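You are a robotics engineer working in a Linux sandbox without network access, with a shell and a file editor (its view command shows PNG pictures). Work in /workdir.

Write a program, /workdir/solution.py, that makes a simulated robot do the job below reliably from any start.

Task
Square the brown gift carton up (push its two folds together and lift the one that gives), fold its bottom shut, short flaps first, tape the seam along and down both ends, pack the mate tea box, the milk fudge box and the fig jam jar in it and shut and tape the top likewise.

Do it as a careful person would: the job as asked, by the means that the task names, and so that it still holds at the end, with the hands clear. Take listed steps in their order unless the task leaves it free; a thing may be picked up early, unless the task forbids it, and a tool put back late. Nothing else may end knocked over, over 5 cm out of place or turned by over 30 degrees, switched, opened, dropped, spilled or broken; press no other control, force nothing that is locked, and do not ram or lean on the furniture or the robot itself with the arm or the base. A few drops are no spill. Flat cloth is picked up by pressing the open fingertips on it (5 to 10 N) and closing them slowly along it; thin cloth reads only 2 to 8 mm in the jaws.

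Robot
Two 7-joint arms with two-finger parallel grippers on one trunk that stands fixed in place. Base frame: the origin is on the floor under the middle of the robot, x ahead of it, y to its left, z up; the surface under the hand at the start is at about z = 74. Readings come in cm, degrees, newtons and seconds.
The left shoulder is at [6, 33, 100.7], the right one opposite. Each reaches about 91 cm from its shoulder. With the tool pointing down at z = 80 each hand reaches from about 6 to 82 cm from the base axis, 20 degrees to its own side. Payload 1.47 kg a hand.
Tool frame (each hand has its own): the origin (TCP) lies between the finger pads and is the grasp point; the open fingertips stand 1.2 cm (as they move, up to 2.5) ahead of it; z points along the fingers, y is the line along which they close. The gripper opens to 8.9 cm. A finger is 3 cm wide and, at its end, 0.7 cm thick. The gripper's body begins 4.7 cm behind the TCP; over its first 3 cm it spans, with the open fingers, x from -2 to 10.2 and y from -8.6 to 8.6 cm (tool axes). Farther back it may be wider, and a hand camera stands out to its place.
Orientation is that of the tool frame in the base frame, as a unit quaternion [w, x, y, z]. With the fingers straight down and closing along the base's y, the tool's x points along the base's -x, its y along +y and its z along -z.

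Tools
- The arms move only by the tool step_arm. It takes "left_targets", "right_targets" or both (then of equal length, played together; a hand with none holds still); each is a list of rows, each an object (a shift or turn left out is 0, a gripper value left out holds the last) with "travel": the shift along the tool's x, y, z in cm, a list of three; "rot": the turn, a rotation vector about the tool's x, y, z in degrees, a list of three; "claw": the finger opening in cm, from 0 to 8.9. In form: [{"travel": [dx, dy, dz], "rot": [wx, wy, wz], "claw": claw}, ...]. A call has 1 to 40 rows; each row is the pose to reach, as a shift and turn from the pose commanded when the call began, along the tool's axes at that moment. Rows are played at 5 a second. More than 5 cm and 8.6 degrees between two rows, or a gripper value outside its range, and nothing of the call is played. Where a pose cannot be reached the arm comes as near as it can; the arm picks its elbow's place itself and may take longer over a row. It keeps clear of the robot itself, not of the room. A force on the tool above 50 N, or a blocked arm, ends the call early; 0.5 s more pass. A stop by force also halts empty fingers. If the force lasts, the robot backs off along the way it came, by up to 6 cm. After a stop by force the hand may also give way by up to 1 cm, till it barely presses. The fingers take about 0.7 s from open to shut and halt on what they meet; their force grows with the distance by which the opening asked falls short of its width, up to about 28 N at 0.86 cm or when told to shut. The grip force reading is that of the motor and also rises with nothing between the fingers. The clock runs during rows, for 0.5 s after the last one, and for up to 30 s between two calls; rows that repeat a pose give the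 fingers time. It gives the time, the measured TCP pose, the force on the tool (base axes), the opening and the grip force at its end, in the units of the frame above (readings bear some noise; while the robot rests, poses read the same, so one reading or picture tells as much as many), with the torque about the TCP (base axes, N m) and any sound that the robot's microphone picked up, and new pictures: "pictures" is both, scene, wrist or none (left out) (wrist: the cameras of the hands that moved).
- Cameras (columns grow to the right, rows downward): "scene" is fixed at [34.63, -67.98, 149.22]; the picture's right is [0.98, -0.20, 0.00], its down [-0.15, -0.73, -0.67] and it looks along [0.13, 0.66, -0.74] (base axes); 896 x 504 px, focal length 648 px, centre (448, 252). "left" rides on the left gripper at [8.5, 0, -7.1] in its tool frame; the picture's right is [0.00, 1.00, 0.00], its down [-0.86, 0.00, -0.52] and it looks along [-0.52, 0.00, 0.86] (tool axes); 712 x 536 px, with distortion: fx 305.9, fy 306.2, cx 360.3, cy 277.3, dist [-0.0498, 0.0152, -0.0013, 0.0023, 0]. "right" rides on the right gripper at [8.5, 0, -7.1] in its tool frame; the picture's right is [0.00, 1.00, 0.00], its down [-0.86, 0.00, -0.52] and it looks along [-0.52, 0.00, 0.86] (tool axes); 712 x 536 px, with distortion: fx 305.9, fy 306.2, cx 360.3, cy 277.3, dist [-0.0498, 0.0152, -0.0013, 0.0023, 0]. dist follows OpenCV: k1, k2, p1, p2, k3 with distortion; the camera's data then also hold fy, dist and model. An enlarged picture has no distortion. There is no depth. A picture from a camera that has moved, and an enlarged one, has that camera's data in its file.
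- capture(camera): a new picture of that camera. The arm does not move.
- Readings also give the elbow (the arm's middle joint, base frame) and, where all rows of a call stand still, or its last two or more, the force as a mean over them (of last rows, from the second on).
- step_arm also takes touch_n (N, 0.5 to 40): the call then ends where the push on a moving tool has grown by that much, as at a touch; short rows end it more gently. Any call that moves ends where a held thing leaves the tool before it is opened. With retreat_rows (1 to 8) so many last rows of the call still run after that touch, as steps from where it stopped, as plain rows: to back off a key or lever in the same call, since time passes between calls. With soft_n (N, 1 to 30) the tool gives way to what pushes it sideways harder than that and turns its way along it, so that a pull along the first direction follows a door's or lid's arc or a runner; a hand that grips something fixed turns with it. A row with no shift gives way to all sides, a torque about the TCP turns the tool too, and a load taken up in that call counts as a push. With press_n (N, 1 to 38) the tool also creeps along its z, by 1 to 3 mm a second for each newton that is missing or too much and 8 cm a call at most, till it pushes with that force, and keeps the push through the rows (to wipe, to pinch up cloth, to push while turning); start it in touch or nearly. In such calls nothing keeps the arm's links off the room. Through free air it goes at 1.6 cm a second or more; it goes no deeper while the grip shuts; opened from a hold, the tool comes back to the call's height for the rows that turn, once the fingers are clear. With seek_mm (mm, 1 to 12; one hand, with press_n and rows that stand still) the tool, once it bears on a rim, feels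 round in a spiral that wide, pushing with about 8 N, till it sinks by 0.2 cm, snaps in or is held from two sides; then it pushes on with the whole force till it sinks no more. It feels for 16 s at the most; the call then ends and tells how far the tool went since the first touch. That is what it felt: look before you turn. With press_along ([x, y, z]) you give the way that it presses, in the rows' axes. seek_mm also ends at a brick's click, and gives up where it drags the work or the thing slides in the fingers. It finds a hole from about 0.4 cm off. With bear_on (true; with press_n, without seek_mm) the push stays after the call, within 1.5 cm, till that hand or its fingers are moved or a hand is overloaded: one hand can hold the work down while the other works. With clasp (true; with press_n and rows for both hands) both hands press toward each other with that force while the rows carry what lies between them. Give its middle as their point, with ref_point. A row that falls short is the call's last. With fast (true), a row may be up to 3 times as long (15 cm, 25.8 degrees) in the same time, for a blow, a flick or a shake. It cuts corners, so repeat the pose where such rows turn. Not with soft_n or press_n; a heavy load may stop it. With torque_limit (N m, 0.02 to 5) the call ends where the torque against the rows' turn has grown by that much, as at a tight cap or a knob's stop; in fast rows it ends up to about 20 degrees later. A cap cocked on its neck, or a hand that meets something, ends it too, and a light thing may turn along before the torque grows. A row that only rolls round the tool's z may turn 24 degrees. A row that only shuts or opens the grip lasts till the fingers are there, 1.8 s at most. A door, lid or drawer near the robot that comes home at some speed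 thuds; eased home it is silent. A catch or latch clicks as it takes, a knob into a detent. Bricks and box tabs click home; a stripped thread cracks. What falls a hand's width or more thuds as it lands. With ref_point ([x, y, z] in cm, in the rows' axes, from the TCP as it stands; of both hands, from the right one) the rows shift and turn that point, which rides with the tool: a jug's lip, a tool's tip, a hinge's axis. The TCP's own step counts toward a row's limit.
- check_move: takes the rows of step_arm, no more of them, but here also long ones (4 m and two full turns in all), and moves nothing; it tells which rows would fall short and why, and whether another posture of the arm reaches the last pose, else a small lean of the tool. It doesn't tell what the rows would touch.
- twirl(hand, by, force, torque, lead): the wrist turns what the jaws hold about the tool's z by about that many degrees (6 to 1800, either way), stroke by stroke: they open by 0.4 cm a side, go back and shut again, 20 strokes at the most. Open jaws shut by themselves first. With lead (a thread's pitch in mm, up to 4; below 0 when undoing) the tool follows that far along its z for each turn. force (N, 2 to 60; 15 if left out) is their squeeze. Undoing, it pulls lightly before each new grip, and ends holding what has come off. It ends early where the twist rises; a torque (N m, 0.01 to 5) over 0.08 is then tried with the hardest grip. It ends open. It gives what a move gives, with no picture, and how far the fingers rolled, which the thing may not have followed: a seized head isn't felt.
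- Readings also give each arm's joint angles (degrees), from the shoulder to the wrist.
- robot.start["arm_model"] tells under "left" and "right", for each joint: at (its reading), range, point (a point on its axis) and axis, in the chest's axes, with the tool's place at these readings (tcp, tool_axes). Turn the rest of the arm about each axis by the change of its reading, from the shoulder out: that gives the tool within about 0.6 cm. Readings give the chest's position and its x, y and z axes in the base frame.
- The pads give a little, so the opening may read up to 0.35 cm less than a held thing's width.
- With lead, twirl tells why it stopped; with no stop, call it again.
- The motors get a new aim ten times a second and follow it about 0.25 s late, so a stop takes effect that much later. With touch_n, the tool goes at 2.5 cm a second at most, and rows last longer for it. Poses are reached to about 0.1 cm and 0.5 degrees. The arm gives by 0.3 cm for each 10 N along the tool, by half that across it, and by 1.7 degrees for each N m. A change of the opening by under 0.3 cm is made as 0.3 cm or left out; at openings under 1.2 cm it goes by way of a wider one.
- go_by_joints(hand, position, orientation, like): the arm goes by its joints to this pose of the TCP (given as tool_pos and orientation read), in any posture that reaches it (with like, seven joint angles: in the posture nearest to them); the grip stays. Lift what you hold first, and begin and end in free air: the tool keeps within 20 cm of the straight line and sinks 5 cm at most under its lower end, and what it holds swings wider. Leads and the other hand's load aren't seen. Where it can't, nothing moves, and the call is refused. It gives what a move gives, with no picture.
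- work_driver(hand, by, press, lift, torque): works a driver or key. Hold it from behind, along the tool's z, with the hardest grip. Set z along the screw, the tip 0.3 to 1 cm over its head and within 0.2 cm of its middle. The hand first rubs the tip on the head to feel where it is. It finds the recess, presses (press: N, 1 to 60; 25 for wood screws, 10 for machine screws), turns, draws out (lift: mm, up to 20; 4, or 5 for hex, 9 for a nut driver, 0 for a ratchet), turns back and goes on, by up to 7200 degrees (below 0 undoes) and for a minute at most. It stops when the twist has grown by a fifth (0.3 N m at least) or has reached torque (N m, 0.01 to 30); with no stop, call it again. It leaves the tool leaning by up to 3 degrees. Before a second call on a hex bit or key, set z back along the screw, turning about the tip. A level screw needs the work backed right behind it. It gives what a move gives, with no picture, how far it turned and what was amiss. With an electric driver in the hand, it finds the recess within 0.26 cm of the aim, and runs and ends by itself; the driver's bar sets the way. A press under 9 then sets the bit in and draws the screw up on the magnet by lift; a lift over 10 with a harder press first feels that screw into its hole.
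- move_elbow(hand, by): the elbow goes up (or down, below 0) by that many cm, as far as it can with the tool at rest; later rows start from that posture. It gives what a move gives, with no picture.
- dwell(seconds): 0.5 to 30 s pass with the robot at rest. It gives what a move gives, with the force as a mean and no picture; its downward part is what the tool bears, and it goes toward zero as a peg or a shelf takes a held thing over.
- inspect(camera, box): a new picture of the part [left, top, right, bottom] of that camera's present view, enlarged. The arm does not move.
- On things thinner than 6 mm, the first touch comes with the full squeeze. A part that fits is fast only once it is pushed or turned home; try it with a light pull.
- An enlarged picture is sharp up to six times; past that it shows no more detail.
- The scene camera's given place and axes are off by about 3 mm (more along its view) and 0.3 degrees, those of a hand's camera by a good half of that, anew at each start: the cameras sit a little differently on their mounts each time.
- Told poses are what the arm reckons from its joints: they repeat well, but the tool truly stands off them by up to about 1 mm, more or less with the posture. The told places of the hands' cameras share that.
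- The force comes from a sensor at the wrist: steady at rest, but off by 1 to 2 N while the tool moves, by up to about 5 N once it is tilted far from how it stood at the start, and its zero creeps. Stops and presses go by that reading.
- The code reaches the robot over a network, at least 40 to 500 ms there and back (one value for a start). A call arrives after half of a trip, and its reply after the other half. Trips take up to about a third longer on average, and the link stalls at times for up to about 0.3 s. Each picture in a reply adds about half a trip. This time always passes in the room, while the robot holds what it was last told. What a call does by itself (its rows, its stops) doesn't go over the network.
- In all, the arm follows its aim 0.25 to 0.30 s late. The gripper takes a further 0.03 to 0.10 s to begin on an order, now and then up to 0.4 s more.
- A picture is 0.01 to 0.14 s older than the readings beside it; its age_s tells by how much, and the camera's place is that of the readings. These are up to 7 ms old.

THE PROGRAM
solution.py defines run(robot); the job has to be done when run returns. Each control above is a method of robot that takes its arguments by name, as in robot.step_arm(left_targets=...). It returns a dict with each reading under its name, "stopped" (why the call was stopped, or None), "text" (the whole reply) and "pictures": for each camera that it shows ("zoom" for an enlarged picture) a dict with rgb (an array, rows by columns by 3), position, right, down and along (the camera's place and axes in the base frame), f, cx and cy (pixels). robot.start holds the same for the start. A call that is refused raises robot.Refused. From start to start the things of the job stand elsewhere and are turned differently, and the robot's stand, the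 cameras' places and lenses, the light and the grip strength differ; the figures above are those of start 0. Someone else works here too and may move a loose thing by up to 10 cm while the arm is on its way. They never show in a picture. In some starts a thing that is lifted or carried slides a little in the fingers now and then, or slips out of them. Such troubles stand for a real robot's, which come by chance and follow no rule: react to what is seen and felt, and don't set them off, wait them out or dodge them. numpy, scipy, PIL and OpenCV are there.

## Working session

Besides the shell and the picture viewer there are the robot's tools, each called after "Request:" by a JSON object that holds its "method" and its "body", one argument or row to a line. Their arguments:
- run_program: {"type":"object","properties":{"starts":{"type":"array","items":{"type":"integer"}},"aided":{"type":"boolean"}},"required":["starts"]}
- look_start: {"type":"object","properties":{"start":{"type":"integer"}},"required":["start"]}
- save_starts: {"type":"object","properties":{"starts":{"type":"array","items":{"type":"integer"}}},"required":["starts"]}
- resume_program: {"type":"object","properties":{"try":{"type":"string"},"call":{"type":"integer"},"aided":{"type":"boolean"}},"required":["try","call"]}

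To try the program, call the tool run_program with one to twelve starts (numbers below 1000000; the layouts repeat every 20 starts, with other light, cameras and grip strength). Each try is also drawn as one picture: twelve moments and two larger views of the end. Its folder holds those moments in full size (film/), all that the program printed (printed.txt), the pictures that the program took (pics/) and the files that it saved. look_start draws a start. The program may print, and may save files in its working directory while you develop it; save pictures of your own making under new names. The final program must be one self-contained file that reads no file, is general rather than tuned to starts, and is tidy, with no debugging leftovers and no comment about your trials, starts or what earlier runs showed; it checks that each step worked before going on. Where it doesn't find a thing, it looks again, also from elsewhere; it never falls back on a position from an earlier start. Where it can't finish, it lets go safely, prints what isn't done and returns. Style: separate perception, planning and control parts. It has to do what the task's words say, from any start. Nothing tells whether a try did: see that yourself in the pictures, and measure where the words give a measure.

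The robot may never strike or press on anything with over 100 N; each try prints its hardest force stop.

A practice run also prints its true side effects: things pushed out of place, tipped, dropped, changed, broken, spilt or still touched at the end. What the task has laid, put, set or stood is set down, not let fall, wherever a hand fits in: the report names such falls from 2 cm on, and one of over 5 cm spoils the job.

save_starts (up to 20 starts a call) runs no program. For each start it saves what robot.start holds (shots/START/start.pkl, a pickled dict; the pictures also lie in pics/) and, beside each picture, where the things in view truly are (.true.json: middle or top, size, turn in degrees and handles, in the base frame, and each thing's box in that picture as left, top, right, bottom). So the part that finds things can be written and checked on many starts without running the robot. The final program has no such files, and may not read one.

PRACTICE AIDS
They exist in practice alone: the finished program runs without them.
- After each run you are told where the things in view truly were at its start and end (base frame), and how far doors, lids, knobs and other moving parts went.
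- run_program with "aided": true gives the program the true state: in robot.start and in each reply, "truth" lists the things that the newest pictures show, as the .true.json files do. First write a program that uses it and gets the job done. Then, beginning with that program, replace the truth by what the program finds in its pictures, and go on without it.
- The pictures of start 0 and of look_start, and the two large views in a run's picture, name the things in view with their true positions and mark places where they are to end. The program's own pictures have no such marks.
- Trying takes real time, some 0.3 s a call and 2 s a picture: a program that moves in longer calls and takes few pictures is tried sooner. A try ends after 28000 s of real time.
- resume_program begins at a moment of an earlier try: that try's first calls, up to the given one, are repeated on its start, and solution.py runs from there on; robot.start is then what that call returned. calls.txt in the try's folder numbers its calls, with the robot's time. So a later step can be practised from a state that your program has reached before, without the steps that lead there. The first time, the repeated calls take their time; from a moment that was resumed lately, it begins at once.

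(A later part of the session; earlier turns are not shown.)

```bash
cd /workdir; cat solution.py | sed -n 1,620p
```

```text
"""Square up a flat carton, shut and tape its bottom, pack three goods, shut and tape its top.

Parts: geometry; perception (outlines of known shapes fitted to the hand cameras' pictures);
planning (postures and poses); control (Rig); the job (Hands for single acts, Job for the steps).
Lengths are in cm, angles in degrees, forces in N, all in the base frame.
"""
from collections import namedtuple
from contextlib import ExitStack, suppress
from copy import copy

import cv2
import numpy as np
from scipy.optimize import minimize
from scipy.spatial.transform import Rotation


# ======================================================================================
# Geometry and the sizes of things
# ======================================================================================
X, Y, Z = np.eye(3)
HANDS = ("left", "right")
SIDE = {"left": 1, "right": -1}
TABLE = 74.0
OPEN = 8.9
CAMERA_AT = np.array([8.5, 0.0, -7.1])  # in the tool's axes, as are its right, down and forward
CAMERA_AXES = np.array([[0, 1, 0], [-0.856, 0, -0.517], [-0.517, 0, 0.856]])

LONG, SHORT, WALL, FLAP, BOARD = 24.3, 17.4, 10.1, 8.45, 0.35  # crease to crease
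DEPTH = 27.4  # over the open flaps
LYING = (SHORT + BOARD) / 2  # height of the walls' middle: on a long wall,
ON_FLAPS = WALL / 2 + 0.05 + FLAP  # on the open top flaps,
UPRIGHT = WALL / 2 + 0.25  # and on the shut bottom
CREASE = WALL / 2 + 0.05  # from the walls' middle to a long flap's crease
BOTTOM_UP, TOP_UP = ON_FLAPS + CREASE, UPRIGHT + CREASE  # heights of the end that is up
FLOOR = 0.6  # of the upright carton, over the table

GOODS = {"tea box": (11.0, 5.0, 4.0), "fudge box": (9.5, 4.8, 3.0), "jam jar": (5.4, 5.4, 6.1)}

# The tape gun's axes: from the handle to the nose, toward the blade, and up as it lies.
GUN_WIDTH = 2.2  # of its handle
GUN_ROLLER = np.array([10.6, -6.0, 0.0])  # from the hub of the roll


class Trouble(Exception):
    """A step did not go as it should."""


class FellShort(Trouble):
    """An arm could not follow its rows in the posture that it had."""


def sin(angle):
    return np.sin(np.radians(angle))


def cos(angle):
    return np.cos(np.radians(angle))


def unit(v):
    return np.asarray(v, float) / np.linalg.norm(v)


def turn(axis, angle):
    return Rotation.from_rotvec(unit(axis) * np.radians(angle)).as_matrix()


def tool_axes(z, x):
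    """The tool's orientation with the fingers along z and the camera on the side of x."""
    z = unit(z)
    x = unit(x - z * (x @ z))
    return np.column_stack([x, np.cross(z, x), z])


def sweep(start, end, step):
    """Even steps after start, up to and with end."""
    return np.linspace(start, end, 2 + int(abs(end - start) / step))[1:]


class Pose(namedtuple("Pose", "p R claw", defaults=[None])):
    """Place and orientation of a TCP, and the opening of its fingers."""

    def moved(self, shift):
        return self._replace(p=self.p + shift)

    def opened(self, claw):
        return self._replace(claw=claw)

    def carrying(self, other):
        """A pose given in this pose's axes, in the base frame."""
        return Pose(self.p + self.R @ other.p, self.R @ other.R)

    def place(self, points):
        """Points given in this pose's axes, in the base frame."""
        return self.p + points @ self.R.T

    def inverse(self):
        return Pose(-self.R.T @ self.p, self.R.T)


class Spot:
    """A place on the table and a heading: `along` is the thing's length, `across` its width."""

    def __init__(self, x, y, yaw):
        self.x, self.y, self.yaw = x, y, yaw
        self.along = np.array([cos(yaw), sin(yaw), 0])
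        self.across = np.array([sin(yaw), -cos(yaw), 0])

    def at(self, along=0.0, across=0.0, up=0.0):
        return np.array([self.x, self.y, TABLE + up]) + along * self.along + across * self.across

    def pose(self):
        """Its axes: along, to the left and up."""
        return Pose(self.at(), turn(Z, self.yaw))

    def distance(self, other):
        return np.hypot(self.x - other.x, self.y - other.y)


# The ways in which the tape gun can rest on the table.
GUN_RESTS = {"flat": Pose(2.9 * Z, np.eye(3)),
             "upside down": Pose(2.95 * Z, turn(Y, -4.4) @ turn(X, 180)),
             "on its roller": Pose(5.9 * Z, turn(Y, -6.8) @ turn(X, 90)),
             **{f"on its roll at {pitch}": Pose(5.3 * Z, turn(Y, pitch) @ turn(X, -90))
                for pitch in (-21, 27, 51, 3)}}
GUN_HOLD = Pose(np.array([-8.7, -2.7, 0.6]), tool_axes(X - Z, X))  # the TCP in the gun's axes
SITE = Spot(46, -18, 90)  # where both arms work on the carton best


# ======================================================================================
# Perception
# ======================================================================================
# Ranges of hue (degrees), saturation and brightness, with the table's grey as 0, 0 and 1.
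COLOURS = {
    "card": [(24, 46, 0.2, 0.85, 0.15, 9)],
    "red": [(335, 360, 0.35, 1, 0.25, 9), (0, 12, 0.35, 1, 0.25, 9)],
    "tape": [(0, 38, 0.48, 0.9, 0.3, 9), (335, 360, 0.48, 1, 0.3, 9)],
    "green": [(75, 185, 0.13, 1, 0.12, 9)],
    "yellow": [(38, 70, 0.18, 1, 1.1, 9), (32.5, 70, 0.5, 1, 0.75, 9)],
    "gold": [(24, 70, 0.55, 1, 0.65, 9), (38, 70, 0.18, 1, 1.1, 9), (0, 360, 0, 0.2, 1.65, 9)],  # and glare
    "any": [(0, 360, 0.24, 1, 0.3, 9)],
    "greener": [(100, 215, 0.25, 1, 0.3, 9)],  # these two with the carton's floor as the grey
    "brighter": [(32, 100, 0.1, 1, 1.3, 9), (0, 100, 0, 1, 1.85, 9), (100, 360, 0, 0.3, 1.85, 9)],
}
FAINT_MATCH, FAIR_MATCH, GOOD_MATCH, SURE_MATCH, CLEAN_MATCH = 0.38, 0.5, 0.58, 0.69, 0.78


class View:
    """A hand camera's picture without its distortion, colour cast and the robot's own parts."""

    def __init__(self, picture, fingers, other_arm):
        K = np.array([[picture["f"], 0, picture["cx"]], [0, picture["fy"], picture["cy"]], [0, 0, 1]])
        self.focal = picture["f"]
        self.position = np.array(picture["position"], float)
        self.matrix = K @ np.array([picture["right"], picture["down"], picture["along"]])
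        rgb = cv2.undistort(np.ascontiguousarray(picture["rgb"]), K, np.array(picture["dist"], float))
        rgb = cv2.GaussianBlur(rgb.astype(np.float32), (0, 0), 0.7)
        self.clear = self._unhidden(rgb.shape[:2], fingers, other_arm)
        self._balance(rgb, self._table_grey(rgb))

    def _balance(self, rgb, grey):
        self.rgb = rgb / grey
        self.hsv = cv2.cvtColor(self.rgb, cv2.COLOR_RGB2HSV)
        self._fields = {}

    def cut_to(self, points):
        """Only the part within some points' outline, with its main colour as the grey."""
        part, region = copy(self), np.zeros(self.clear.shape, np.uint8)
        cv2.fillConvexPoly(region, cv2.convexHull(self.project(points).astype(np.int32)), 1)
        part.clear = self.clear & (region > 0)
        part._balance(self.rgb, np.median(self.rgb[part.clear], 0))
        return part

    def _unhidden(self, size, fingers, other_arm):
        hidden = np.zeros(size, np.uint8)
        hidden[478:] = 1
        for piece in fingers:
            cv2.fillConvexPoly(hidden, cv2.convexHull(self.project(piece).astype(np.int32)), 1)
        for centre, radius in other_arm:
            depth = self.matrix[2] @ (centre - self.position)
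            if depth > 2 * radius:
                u, v = self.project(centre).astype(int)
                stretch = np.linalg.norm(centre - self.position) / depth
                cv2.circle(hidden, (u, v), int(radius * stretch * self.focal / depth), 1, -1)
        return cv2.dilate(hidden, np.ones((9, 9), np.uint8)) == 0

    def _table_grey(self, rgb):
        _, saturation, value = cv2.cvtColor(rgb, cv2.COLOR_RGB2HSV)[::4, ::4].transpose(2, 0, 1)
        plain = self.clear[::4, ::4] & (saturation < 0.22) & (value > 45) & (value < 215)
        return np.median(rgb[::4, ::4][plain], 0) if plain.sum() > 200 else np.float32(120)

    def project(self, points):
        seen = (points - self.position) @ self.matrix.T
        return seen[..., :2] / np.maximum(seen[..., 2:], 1.0)

    def ground(self, pixel, up):
        """Where a pixel's ray is at a height over the table."""
        ray = np.linalg.solve(self.matrix, [pixel[0], pixel[1], 1])
        return self.position + ray * (TABLE + up - self.position[2]) / min(ray[2], -0.05)

    def mask(self, colour):
        return self.clear & np.any([cv2.inRange(self.hsv, np.float32(r[::2]), np.float32(r[1::2]))
                                    for r in COLOURS[colour]], 0)

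    def field(self, colour, blur):
        """Per pixel, blurred: how much has that colour, and how much can be seen."""
        if (colour, blur) not in self._fields:
            layers = np.dstack([self.mask(colour), self.clear]).astype(np.float32)
            self._fields[colour, blur] = cv2.GaussianBlur(layers, (0, 0), blur,
                                                          borderType=cv2.BORDER_CONSTANT)
        return self._fields[colour, blur]


def sample(image, pixels):
    """An image's values at pixels of any array shape; 0 outside."""
    flat = np.float32(pixels).reshape(1, -1, 2).clip(-9, 9999)
    values = cv2.remap(image, flat, None, cv2.INTER_LINEAR)
    return values.reshape(pixels.shape[:-1] + image.shape[2:])


def finger_pieces(pose, gap):
    """Convex pieces that cover a hand's fingers."""
    elbow = np.interp(gap, [0, 5.5, OPEN], [5.2, 7.6, 8.8])
    outline = [[(0, tip_length(gap)), (0.9, tip_length(gap)), (0, -3), (1.9, -3)],
               [(0, -1.5), (1.7, -1.5), (3.2, -3.6), (elbow - gap / 2, -6.7), (-1, -5)]]
    return [pose.place(np.array([[x, side * (gap / 2 + y), z] for y, z in piece for x in (-1.6, 1.6)]))
            for piece in outline for side in (-1, 1)]


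def arm_balls(pose, joints):
    """Balls that cover an arm, from its joints' places and its hand's pose."""
    corners = np.vstack([joints[[1, 3, 4, 6]], pose.p - 14 * pose.R[:, 2]])
    balls = [(a + (b - a) * k, 8) for a, b in zip(corners, corners[1:]) for k in np.linspace(0, 1, 8)]
    hand = [(0, 0, 0, 3.5), (0, 3.5, -1, 3), (0, -3.5, -1, 3), (0, 4, -6, 5), (0, -4, -6, 5),
            (0, 0, -10, 7), (9, 0, -8, 4), (6, 0, -12, 4)]
    return balls + [(pose.p + pose.R @ ball[:3], ball[3]) for ball in hand]


def block(along, left, up):
    return np.array([[a, b, c] for a in along for b in left for c in up], float)


def box(length, width, height):
    return block((-length / 2, length / 2), (-width / 2, width / 2), (0, height))


def disc(radius, *heights):
    return np.array([[radius * cos(a), radius * sin(a), z] for a in range(0, 360, 20) for z in heights])


class Shape(namedtuple("Shape", "name parts")):
    """A thing as the cameras see it: convex parts, each a colour and its corners."""

    def placed(self, pose):
        return Shape(self.name, [(colour, pose.place(points)) for colour, points in self.parts])


def tube(angle):
    """The carton lying on a long wall, with its end walls risen to an angle."""
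    low = block((-LONG / 2 - 0.1, LONG / 2 + 0.1), (-DEPTH / 2, DEPTH / 2), (0, BOARD))
    high = low + [-(SHORT - 0.7 * cos(angle)) * cos(angle), 0, SHORT * sin(angle)]
    return Shape("carton", [("card", np.vstack([low, high]))])


def standing(top, flaps=()):
    """The carton on end: shut at that height, or with its long flaps folded in by two angles."""
    points = box(LONG + BOARD, SHORT + BOARD, top + BOARD / 2)
    for side, angle in zip((1, -1), flaps):
        edge = side * (SHORT / 2 + 0.15 - FLAP * sin(angle))
        points = np.vstack([points, block((-LONG / 2, LONG / 2), (edge,), (top + FLAP * cos(angle),))])
    return Shape("carton", [("card", points)])


ON_ITS_SIDE = Shape("carton", [
    ("card", block((-LONG / 2 - 0.2, LONG / 2 + 0.2), (-UPRIGHT, DEPTH / 2), (0, 2 * LYING)))])
LOOKS = {"tea box": Shape("tea box", [("green", box(*GOODS["tea box"]))]),
         "fudge box": Shape("fudge box", [("yellow", box(*GOODS["fudge box"]))]),
         "jam jar": Shape("jam jar", [(colour, disc(2.6, 5.7, 6.1)) for colour in ("yellow", "gold")])}
GUN_HANDLE = block((-18.8, -6.0), (-3.7, -1.5), (-1.5, 1.5))
GUN_HUB = disc(3.7, 2.45)
GUN_TAPE = np.vstack([disc(5.3, -2.4, 2.4), disc(1.2, -2.4, 2.4) + GUN_ROLLER])


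def gun_shape(rest):
    """The handle, and the hub, the tape or what the gun's side plate leaves open of the hub."""
    parts = {"flat": [("red", GUN_HUB), ("red", GUN_HANDLE)],
             "upside down": [("red", np.minimum(GUN_HANDLE, [-9, 9, 9])),
                             ("red", np.maximum(-GUN_HUB, [-3.4, 1.4, -9]))]}
    on_edge = [("red", GUN_HANDLE), ("tape", GUN_TAPE)]
    return Shape("tape gun", parts.get(rest, on_edge)).placed(GUN_RESTS[rest])


def outline_contrast(view, colour, points, reach):
    """How well a convex body's outline parts a colour from the rest, and how much of it shows."""
    corners = cv2.convexHull(np.float32(view.project(points)))[:, 0]
    edges = np.roll(corners, -1, 0) - corners
    lengths = np.hypot(*edges.T) + 1e-6
    run = np.r_[0, np.cumsum(lengths)]
    at = (np.arange(72) + 0.5) / 72 * run[-1]
    index = np.searchsorted(run, at) - 1
    forward = edges[index] / lengths[index, None]
    pixels = corners[index] + forward * (at - run[index])[:, None]
    outward = reach * forward[:, ::-1] * [1, -1]
    inner, outer = sample(view.field(colour, 0.6 * reach), np.array([pixels - outward, pixels + outward]))
    return np.array([inner[:, 0] @ outer[:, 1] - outer[:, 0] @ inner[:, 1], inner[:, 1] @ outer[:, 1]]) / 72


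def match(views, shape, reach):
    """The contrast of a shape's outlines in all views, from 0 to 1 where they fit."""
    contrast, seen = np.mean([[outline_contrast(view, *part, reach) for part in shape.parts]
                              for view in views], 0).T
    return np.mean(contrast / (0.9 * np.maximum(seen, 0.25) + 0.1))


def fit(views, shape_at, guess, steps, reaches):
    """Vary the numbers that place a shape till its outlines fit: the numbers, the match."""
    for reach in reaches:
        simplex = guess + np.vstack([np.zeros(len(steps)), np.diag(steps) * reach / 4])
        guess = minimize(lambda x: -match(views, shape_at(x), reach), guess, method="Nelder-Mead",
                         options={"initial_simplex": simplex, "xatol": 0.01 * reach,
                                  "fatol": 1, "maxfev": 250}).x
    return guess, match(views, shape_at(guess), 2 * reaches[-1])


def refine(views, shape, spot, reaches):
    """The place near a spot where a shape fits best, and how well."""
    best, score = fit(views, lambda x: shape.placed(Spot(*x).pose()),
                      [spot.x, spot.y, spot.yaw], [1, 1, 5], reaches)
    return Spot(*best), score


def search(views, shape, yaws, allowed):
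    """Try a shape all over the patches of its colour: the best place that is allowed, its match."""
    colour, points = shape.parts[0]
    middle = points.mean(0)
    size = np.sqrt(np.ptp(points[:, :2], axis=0).prod())
    reach = float(np.clip(0.7 * size, 5, 14))
    guesses = []
    for view in views:
        patches = (view.field(colour, 2.0)[..., 0] > 0.5).astype(np.uint8)
        count, labels, stats, centres = cv2.connectedComponentsWithStats(patches)
        for label in range(1, count):
            pixel = np.linalg.norm(view.ground(centres[label], middle[2]) - view.position) / view.focal
            if not 0.3 < stats[label, cv2.CC_STAT_AREA] * (pixel / size) ** 2 < 8:
                continue
            stride = max(2, int(0.3 * size / pixel))
            inside = np.argwhere(labels[::stride, ::stride] == label)[:, ::-1] * stride
            for seed in [centres[label], *inside]:
                x, y, _ = view.ground(seed, middle[2])
                guesses += [Spot(*Spot(x, y, yaw).at(-middle[0], middle[1])[:2], yaw) for yaw in yaws]
    guesses = sorted(filter(allowed, guesses),
                     key=lambda spot: -match(views, shape.placed(spot.pose()), reach))
    unlike = guesses[:3]
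    for spot in guesses:
        if len(unlike) < 8 and all(spot.distance(other) > 0.4 * size for other in unlike):
            unlike.append(spot)
    found = [refine(views, shape, spot, (reach, 0.5 * reach, 2.5)) for spot in unlike]
    return max((one for one in found if allowed(one[0])), key=lambda one: one[1], default=(None, 0))


def free_room(views, flat):
    """Bounds of the bare table round the flat carton: near and far x, right and left y."""
    x, y = np.meshgrid(np.arange(18, 85, 0.5), np.arange(-65, 25, 0.5), indexing="ij")
    points = np.dstack([x, y, np.full(x.shape, TABLE)])
    layers = np.array([sample(view.field("any", 1.5), view.project(points)) for view in views])
    seen = layers[..., 1] > 0.9
    offset = points - flat.at(-8.4)
    carton = (np.abs(offset @ flat.along) < 22.5) & (np.abs(offset @ flat.across) < DEPTH / 2 + 2)
    known = seen.any(0) & ~carton
    taken = known & ((layers[..., 0] > 0.5) | ~seen).all(0)
    floor = taken.sum(1) > 0.5 * np.maximum(known.sum(1), 20)
    near = x[floor & (x[:, 0] < flat.x), 0].max(initial=18)
    taken &= x > near + 2
    far = x[taken & (x > flat.x) & (np.abs(y - SITE.y) < 14)].min(initial=85) - 3
    beside = taken & (np.abs(x - np.clip(SITE.x, near + 10, far - 17)) < 14)
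    return near, far, y[beside & (y < flat.y)].max(initial=-65), y[beside & (y > flat.y)].min(initial=25)


def on_table(right, left):
    return lambda spot: 15 < spot.x < 85 and right < spot.y < left


def beside_carton(carton, table_edge):
    def allowed(spot):
        offset = spot.at() - carton.at()
        inside = abs(offset @ carton.along) < LONG / 2 + 1 and abs(offset @ carton.across) < SHORT / 2 + 1
        return on_table(carton.y - 22, 50)(spot) and spot.x > table_edge - 2 and not inside
    return allowed


def seam_left(spot):
    """The same place of a two-ended thing, with its length pointing to the left."""
    return Spot(spot.x, spot.y, spot.yaw % 180)


def locate_carton(views, shape, expected):
    """Near where it is expected, else anywhere."""
    spot, score = refine(views, shape, expected, (12, 6, 2.5))
    if score < SURE_MATCH:
        spot, score = max((spot, score), search(views, shape, range(0, 180, 15), on_table(-50, 15)),
                          key=lambda one: one[1])
    return spot, score


def locate_tube(views, expected, angle):
    """The middle of the lying carton's lower wall, the angle of its end walls, and the match."""
    spot, _ = locate_carton(views, tube(angle), expected)
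    if not 0 < spot.yaw % 360 < 180:
        spot = Spot(*spot.at(-SHORT * cos(angle))[:2], spot.yaw % 180)
    best, score = fit(views, lambda x: tube(np.clip(x[3], 1, 140)).placed(Spot(*x[:3]).pose()),
                      [spot.x, spot.y, spot.yaw % 360, angle + 1], [1, 1, 3, 5], (12, 6, 2.5, 2.5))
    return (Spot(*best[:3]), np.clip(best[3], 2, 140)), score


def locate_open(views, expected, top):
    """The carton on end, however its long flaps lean, and the match."""
    spot, _ = locate_carton(views, standing(top, (0, 0)), expected)
    best, score = fit(views, lambda x: standing(top, x[3:].clip(-20, 70)).placed(Spot(*x[:3]).pose()),
                      [spot.x, spot.y, spot.yaw % 180, 0, 0], [1, 1, 3, 10, 10], (12, 6, 2.5, 2.5))
    return Spot(*best[:3]), score


def locate_inside(view, spot):
    """The goods that show in the open carton from above, each with its place."""
    inner, found = view.cut_to(spot.pose().place(box(LONG - 0.6, SHORT - 0.6, 6))), {}
    for name, shape in LOOKS.items():
        colour, points = shape.parts[0]
        shape = Shape(name, [("greener" if colour == "green" else "brighter", points + FLOOR * Z)])
        place, score = search([inner], shape, headings(name),
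                              lambda place: all(place.distance(other) > 4 for other in found.values()))
        if score >= GOOD_MATCH:
            found[name] = place
    return found


def headings(name):
    return [0] if name == "jam jar" else range(0, 180, 30)


def slid(hold, slide):
    """The hold on the gun after a slide along and across its handle and a turn between the pads."""
    return Pose(hold.p - [slide[0], 0, slide[1]], turn(Y, -slide[2]) @ hold.R)


def gun_seat(views, pose):
    """The gun's slide in the fingers as its hub shows it; None where the hub is out of view."""
    def hub(slide):
        gun = pose.carrying(slid(GUN_HOLD, slide).inverse())
        return Shape("hub", [("red", GUN_HUB + slide[3] * Y)]).placed(gun)

    slide, score = fit(views, hub, np.zeros(4), [0.3, 0.3, 2, 0.1], (30, 14, 6, 3, 3))
    return slide[:3] if score > SURE_MATCH and (np.abs(slide) < [6, 3, 25, 1.5]).all() else None


def tape_cover(views, spot, top):
    """For each 2 cm of the right end wall (3) and the seam (12): is it redder than the card beside it?"""
    def redness(cell, across):
        points = np.array([centre + a * spot.across for centre in cell for a in across])
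        rgb = np.vstack([sample(view.rgb, view.project(points))[
            sample(view.field("card", 0.7), view.project(points))[:, 1] > 0.9] for view in views]) + 1e-3
        return np.median(np.log(rgb[:, 0] / rgb[:, 2])) if len(rgb) >= len(across) else np.nan

    wall = [[spot.at(-LONG / 2 - 0.2, 0, top - down + d) for d in (-0.4, 0, 0.4)] for down in (4.6, 3, 1.2)]
    seam = [[spot.at(along + d, 0, top + 0.2) for d in (-0.5, 0, 0.5)] for along in range(-11, 12, 2)]
    strip, beside = (-1.6, -1.2, -0.8, 0.8, 1.2, 1.6), (-5, -4.5, -4, 4, 4.5, 5)
    redder = np.nan_to_num([redness(cell, strip) - redness(cell, beside) for cell in wall + seam])
    return redder > [0.15] * len(wall) + [0.05] * len(seam)


# ======================================================================================
# Planning: postures of the arms
# ======================================================================================
HAND_OUTLINE = np.array([[0, 0, 2.5], [0, 8.6, -6.7], [0, -8.6, -6.7], [11, 0, -8], [0, 0, -28]])


class Chain:
    """Kinematics of one arm, for many postures at once."""

    def __init__(self, start, hand):
        model = start["arm_model"][hand]
        chest = np.array(start["chest position"])
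        self.zero = np.radians(model["at"])
        self.limits = np.radians(model["range"]).T
        self.points = np.array(model["point"]) + chest
        self.axes = np.array([unit(axis) for axis in model["axis"]])
        self.tcp = np.array(model["tcp"]) + chest
        self.tool = Rotation.from_matrix(np.array(model["tool_axes"]).T).as_matrix()
        low, high = [-60, -70, -170, 20, -170, -80, -170], [170, 100, 170, 170, 170, 170, 170]
        self.seeds = np.radians(np.random.default_rng(1).uniform(low, high, (200, 7)))

    def forward(self, q):
        """TCP place and orientation, and a point on each joint's axis with that axis."""
        R, t = np.tile(np.eye(3), (len(q), 1, 1)), np.zeros((len(q), 3))
        points, axes = [], []
        for point, axis, angle in zip(self.points, self.axes, (q - self.zero).T):
            points.append(R @ point + t)
            axes.append(R @ axis)
            K, angle = np.cross(np.eye(3), axis), angle[:, None, None]
            R = R @ (np.eye(3) + np.sin(angle) * K + (1 - np.cos(angle)) * (K @ K))
            t = points[-1] - R @ point
        return R @ self.tcp + t, R @ self.tool, np.stack(points, 1), np.stack(axes, 1)

    def solve(self, pose, q, rounds):
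        """Damped least squares from each q: postures, their misses, joints and Jacobians."""
        for left_over in range(rounds, -1, -1):
            p, R, points, axes = self.forward(q)
            twist = Rotation.from_matrix(pose.R @ R.transpose(0, 2, 1)).as_rotvec()
            error = np.hstack([(pose.p - p) / 30, twist])
            miss = 30 * np.linalg.norm(error, axis=1)
            J = np.concatenate([np.cross(axes, p[:, None] - points) / 30, axes], 2)
            if not left_over or miss.max() < 0.02:
                return q, miss, points, J
            damped = J.transpose(0, 2, 1) @ J + 5e-4 * np.eye(6)
            step = (J @ np.linalg.solve(damped, error[..., None]))[..., 0]
            step *= 0.4 / np.maximum(0.4, np.abs(step).max(1))[:, None]
            q = np.clip(q + step, *self.limits)

    def aloft(self, pose, height):
        """The pose raised to a height, with the wrist at an easy distance from the shoulder."""
        pose = pose.moved(Z * max(0, TABLE + height - pose.p[2]))
        out = (pose.p - 24.7 * pose.R[:, 2] - self.points[1]) * [1, 1, 0]
        reach = np.linalg.norm(out)
        return pose.moved(out * (np.clip(reach, 27, 45) / reach - 1))

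    def dip(self, now, goals):
        """How far the hand sinks toward the things on each joint move."""
        lows = []
        for k in np.linspace(0, 1, 9):
            p, R, _, _ = self.forward(now + k * (goals - now))
            cloud = p[:, None] + HAND_OUTLINE @ R.transpose(0, 2, 1)
            off_table = (cloud[..., 0] > 70) | (np.abs(cloud[..., 1]) > 55)
            lows.append((cloud[..., 2] - 6 * off_table).min(1))
        return np.maximum(np.min([lows[0], lows[-1]], 0).clip(None, TABLE + 31) - np.min(lows, 0), 0)

    def postures(self, path, now, seeds=200):
        """Unlike postures to begin a path in, each with its score, the best first."""
        q, miss, _, _ = self.solve(path[0], np.vstack([now, self.seeds[:seeds]]), 50)
        first = q = q[miss < 0.1]
        if not len(q):
            return []
        worst = np.inf
        for pose in densified(path, 8, 15):
            q, miss, points, J = self.solve(pose, q, 6)
            arm = points[:, 2:6]
            to_limit = np.degrees(np.minimum(q - self.limits[0], self.limits[1] - q).min(1))
            sticks_out = np.minimum(arm[..., 1] - 46, 122 - arm[..., 2]).max(1)
            worst = np.minimum(worst, [
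                1.5 * np.minimum(to_limit - 30, 0),
                2 * np.minimum(arm[..., 2].min(1) - TABLE - 20, 0),
                0.4 * (points[:, 3, 2] - 130),
                100 * np.minimum(np.linalg.svd(J, compute_uv=False)[:, -1] - 0.25, 0),
                np.minimum(np.degrees(q[:, 5]) + 15, 0),
                -4 * np.maximum(sticks_out, 0),
                -0.06 * np.degrees(np.abs(q[:, [0, 2, 4]] - [1, 0, 0]).sum(1)),
                -300 * (miss > 0.2)])
        way = np.degrees(np.abs(first - now)) @ [1, 1, 1, 1, 0.5, 0.5, 0.2]
        dip = self.dip(now, first)
        scores = worst.sum(0) - 0.02 * way - 6 * dip
        chosen = []
        for index in np.argsort(-scores):
            if scores[index] > -250 and all(np.abs(first[index] - other).max() > 0.5 for _, other in chosen):
                chosen.append((scores[index], first[index]))
        return chosen


def between(a, b, count):
    """Even steps from pose a to pose b."""
    twist = Rotation.from_matrix(a.R.T @ b.R).as_rotvec()
    return [Pose(a.p + (b.p - a.p) * k, a.R @ Rotation.from_rotvec(twist * k).as_matrix(), b.claw)
            for k in np.arange(1, count + 1) / count]


def steps_needed(a, b, step, twist):
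    angle = np.degrees(Rotation.from_matrix(a.R.T @ b.R).magnitude())
    return max(1, int(np.ceil(np.linalg.norm(b.p - a.p) / step)), int(np.ceil(angle / twist)))


def densified(path, step, twist):
    poses = [path[0]]
    for a, b in zip(path, path[1:]):
        poses += between(a, b, steps_needed(a, b, step, twist))
    return poses


def per_hand(moments):
    """From a list of {hand: pose} to {hand: list of poses}."""
    return {hand: [moment[hand] for moment in moments] for hand in moments[0]}


# ======================================================================================
# Planning: poses of the hands
# ======================================================================================
def tip_length(gap):
    """How far the fingertips stand ahead of the TCP."""
    return 1.2 + 1.3 * np.sqrt(max(0.0, 1 - (gap / OPEN) ** 2))


def tip_at(point, R):
    """The pose that puts the lowest edge of the shut fingertips on a point."""
    return Pose(point - tip_length(0) * R[:, 2] + 0.7 * np.sign(R[2, 1]) * R[:, 1], R, 0)


def camera_pose(position, target, side=Y):
    """The pose that puts a hand's camera at a place, facing a point, its right toward a side."""
    forward = unit(target - position)
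    right = unit(side - forward * (forward @ side))
    R = Rotation.from_matrix(np.column_stack([right, np.cross(forward, right), forward]) @ CAMERA_AXES)
    return Pose(position - R.apply(CAMERA_AT), R.as_matrix(), OPEN)


def watch_pose(site, hand, nearer=0):
    """Out of the other arm's way, with the carton and this hand's end of it in view."""
    side = SIDE[hand]
    return camera_pose(site.at(side * (30 - nearer), -12, 50), site.at(side * (8 - nearer), 14))


def peek_pose(x, y):
    """Straight down on a place, with the hand on the robot's side of its camera."""
    return camera_pose(np.array([x, y, TABLE + 40]), np.array([x - 3, y - 3, TABLE]), -Y)
```

```bash
cd /workdir; head -30 runs/048_start61/calls.txt; wc -l runs/048_start*/calls.txt; ls runs/048_start61/pics | tr '\n' ' '
```

```text
1 1.1 s step_arm
2 3.2 s go_by_joints
3 3.3 s check_move
4 4.2 s step_arm
5 5.4 s step_arm
6 6.7 s step_arm
7 13.1 s go_by_joints
8 13.2 s check_move
9 14.1 s step_arm
10 15.3 s step_arm
11 15.4 s capture
12 15.6 s capture
13 16.8 s step_arm
14 19.2 s go_by_joints
15 19.3 s check_move
16 22.2 s step_arm
17 23.0 s step_arm
18 25.4 s go_by_joints
19 25.5 s check_move
20 28.4 s step_arm
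21 28.6 s capture
22 28.8 s capture
23 30.2 s step_arm
24 34.1 s step_arm
25 36.1 s step_arm
26 37.4 s step_arm
27 38.6 s step_arm
28 39.9 s step_arm
29 41.1 s step_arm
30 42.4 s step_arm
   873 runs/048_start61/calls.txt
   875 runs/048_start62/calls.txt
   849 runs/048_start64/calls.txt
   838 runs/048_start65/calls.txt
   845 runs/048_start68/calls.txt
   833 runs/048_start69/calls.txt
   833 runs/048_start70/calls.txt
   879 runs/048_start71/calls.txt
   838 runs/048_start72/calls.txt
   875 runs/048_start73/calls.txt
   925 runs/048_start74/calls.txt
   862 runs/048_start75/calls.txt
 10325 total
000_left.json 000_left.png 000_right.json 000_right.png 000_scene.json 000_scene.png 013_left.json 013_left.png 014_right.json 014_right.png 025_left.json 025_left.png 026_right.json 026_right.png 061_left.json 061_left.png 062_right.json 062_right.png 063_left.json 063_left.png 064_right.json 064_right.png 103_left.json 103_left.png 104_right.json 104_right.png 143_left.json 143_left.png 144_right.json 144_right.png 145_left.json 145_left.png 146_right.json 146_right.png 196_right.json 196_right.png 197_right.json 197_right.png 203_right.json 203_right.png 207_right.json 207_right.png 211_right.json 211_right.png 238_right.json 238_right.png 240_right.json 240_right.png 243_right.json 243_right.png 254_right.json 254_right.png 257_right.json 257_right.png 263_left.json 263_left.png 264_right.json 264_right.png 297_left.json 297_left.png 298_right.json 298_right.png 332_left.json 332_left.png 333_right.json 333_right.png 367_left.json 367_left.png 368_right.json 368_right.png 376_right.json 376_right.png 377_right.json 377_right.png 382_right.json 382_right.png 386_right.json 386_right.png 390_right.json 390_right.png 416_right.json 416_right.png 418_right.json 418_right.png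 420_right.json 420_right.png 431_right.json 431_right.png 434_right.json 434_right.png 440_left.json 440_left.png 441_right.json 441_right.png 476_left.json 476_left.png 477_right.json 477_right.png 478_left.json 478_left.png 479_right.json 479_right.png 512_left.json 512_left.png 513_right.json 513_right.png 519_left.json 519_left.png 525_left.json 525_left.png 531_left.json 531_left.png 550_left.json 550_left.png 551_left.json 551_left.png 557_left.json 557_left.png 562_left.json 562_left.png 572_left.json 572_left.png 579_left.json 579_left.png 584_left.json 584_left.png 603_left.json 603_left.png 604_left.json 604_left.png 610_left.json 610_left.png 616_left.json 616_left.png 622_left.json 622_left.png 627_left.json 627_left.png 648_left.json 648_left.png 654_left.json 654_left.png 655_right.json 655_right.png 701_right.json 701_right.png 702_right.json 702_right.png 707_right.json 707_right.png 711_right.json 711_right.png 715_right.json 715_right.png 740_right.json 740_right.png 742_right.json 742_right.png 744_right.json 744_right.png 755_right.json 755_right.png 758_right.json 758_right.png 764_left.json 764_left.png 765_right.json 765_right.png 798_left.json 798_left.png 799_right.json 799_right.png 831_left.json 831_left.png 832_right.json 832_right.png 865_left.json 865_left.png 866_right.json 866_right.png 874_right.json 874_right.png 875_right.json 875_right.png 880_right.json 880_right.png 884_right.json 884_right.png 888_right.json 888_right.png 913_right.json 913_right.png 915_right.json 915_right.png 917_right.json 917_right.png 927_right.json 927_right.png 931_right.json 931_right.png 
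```

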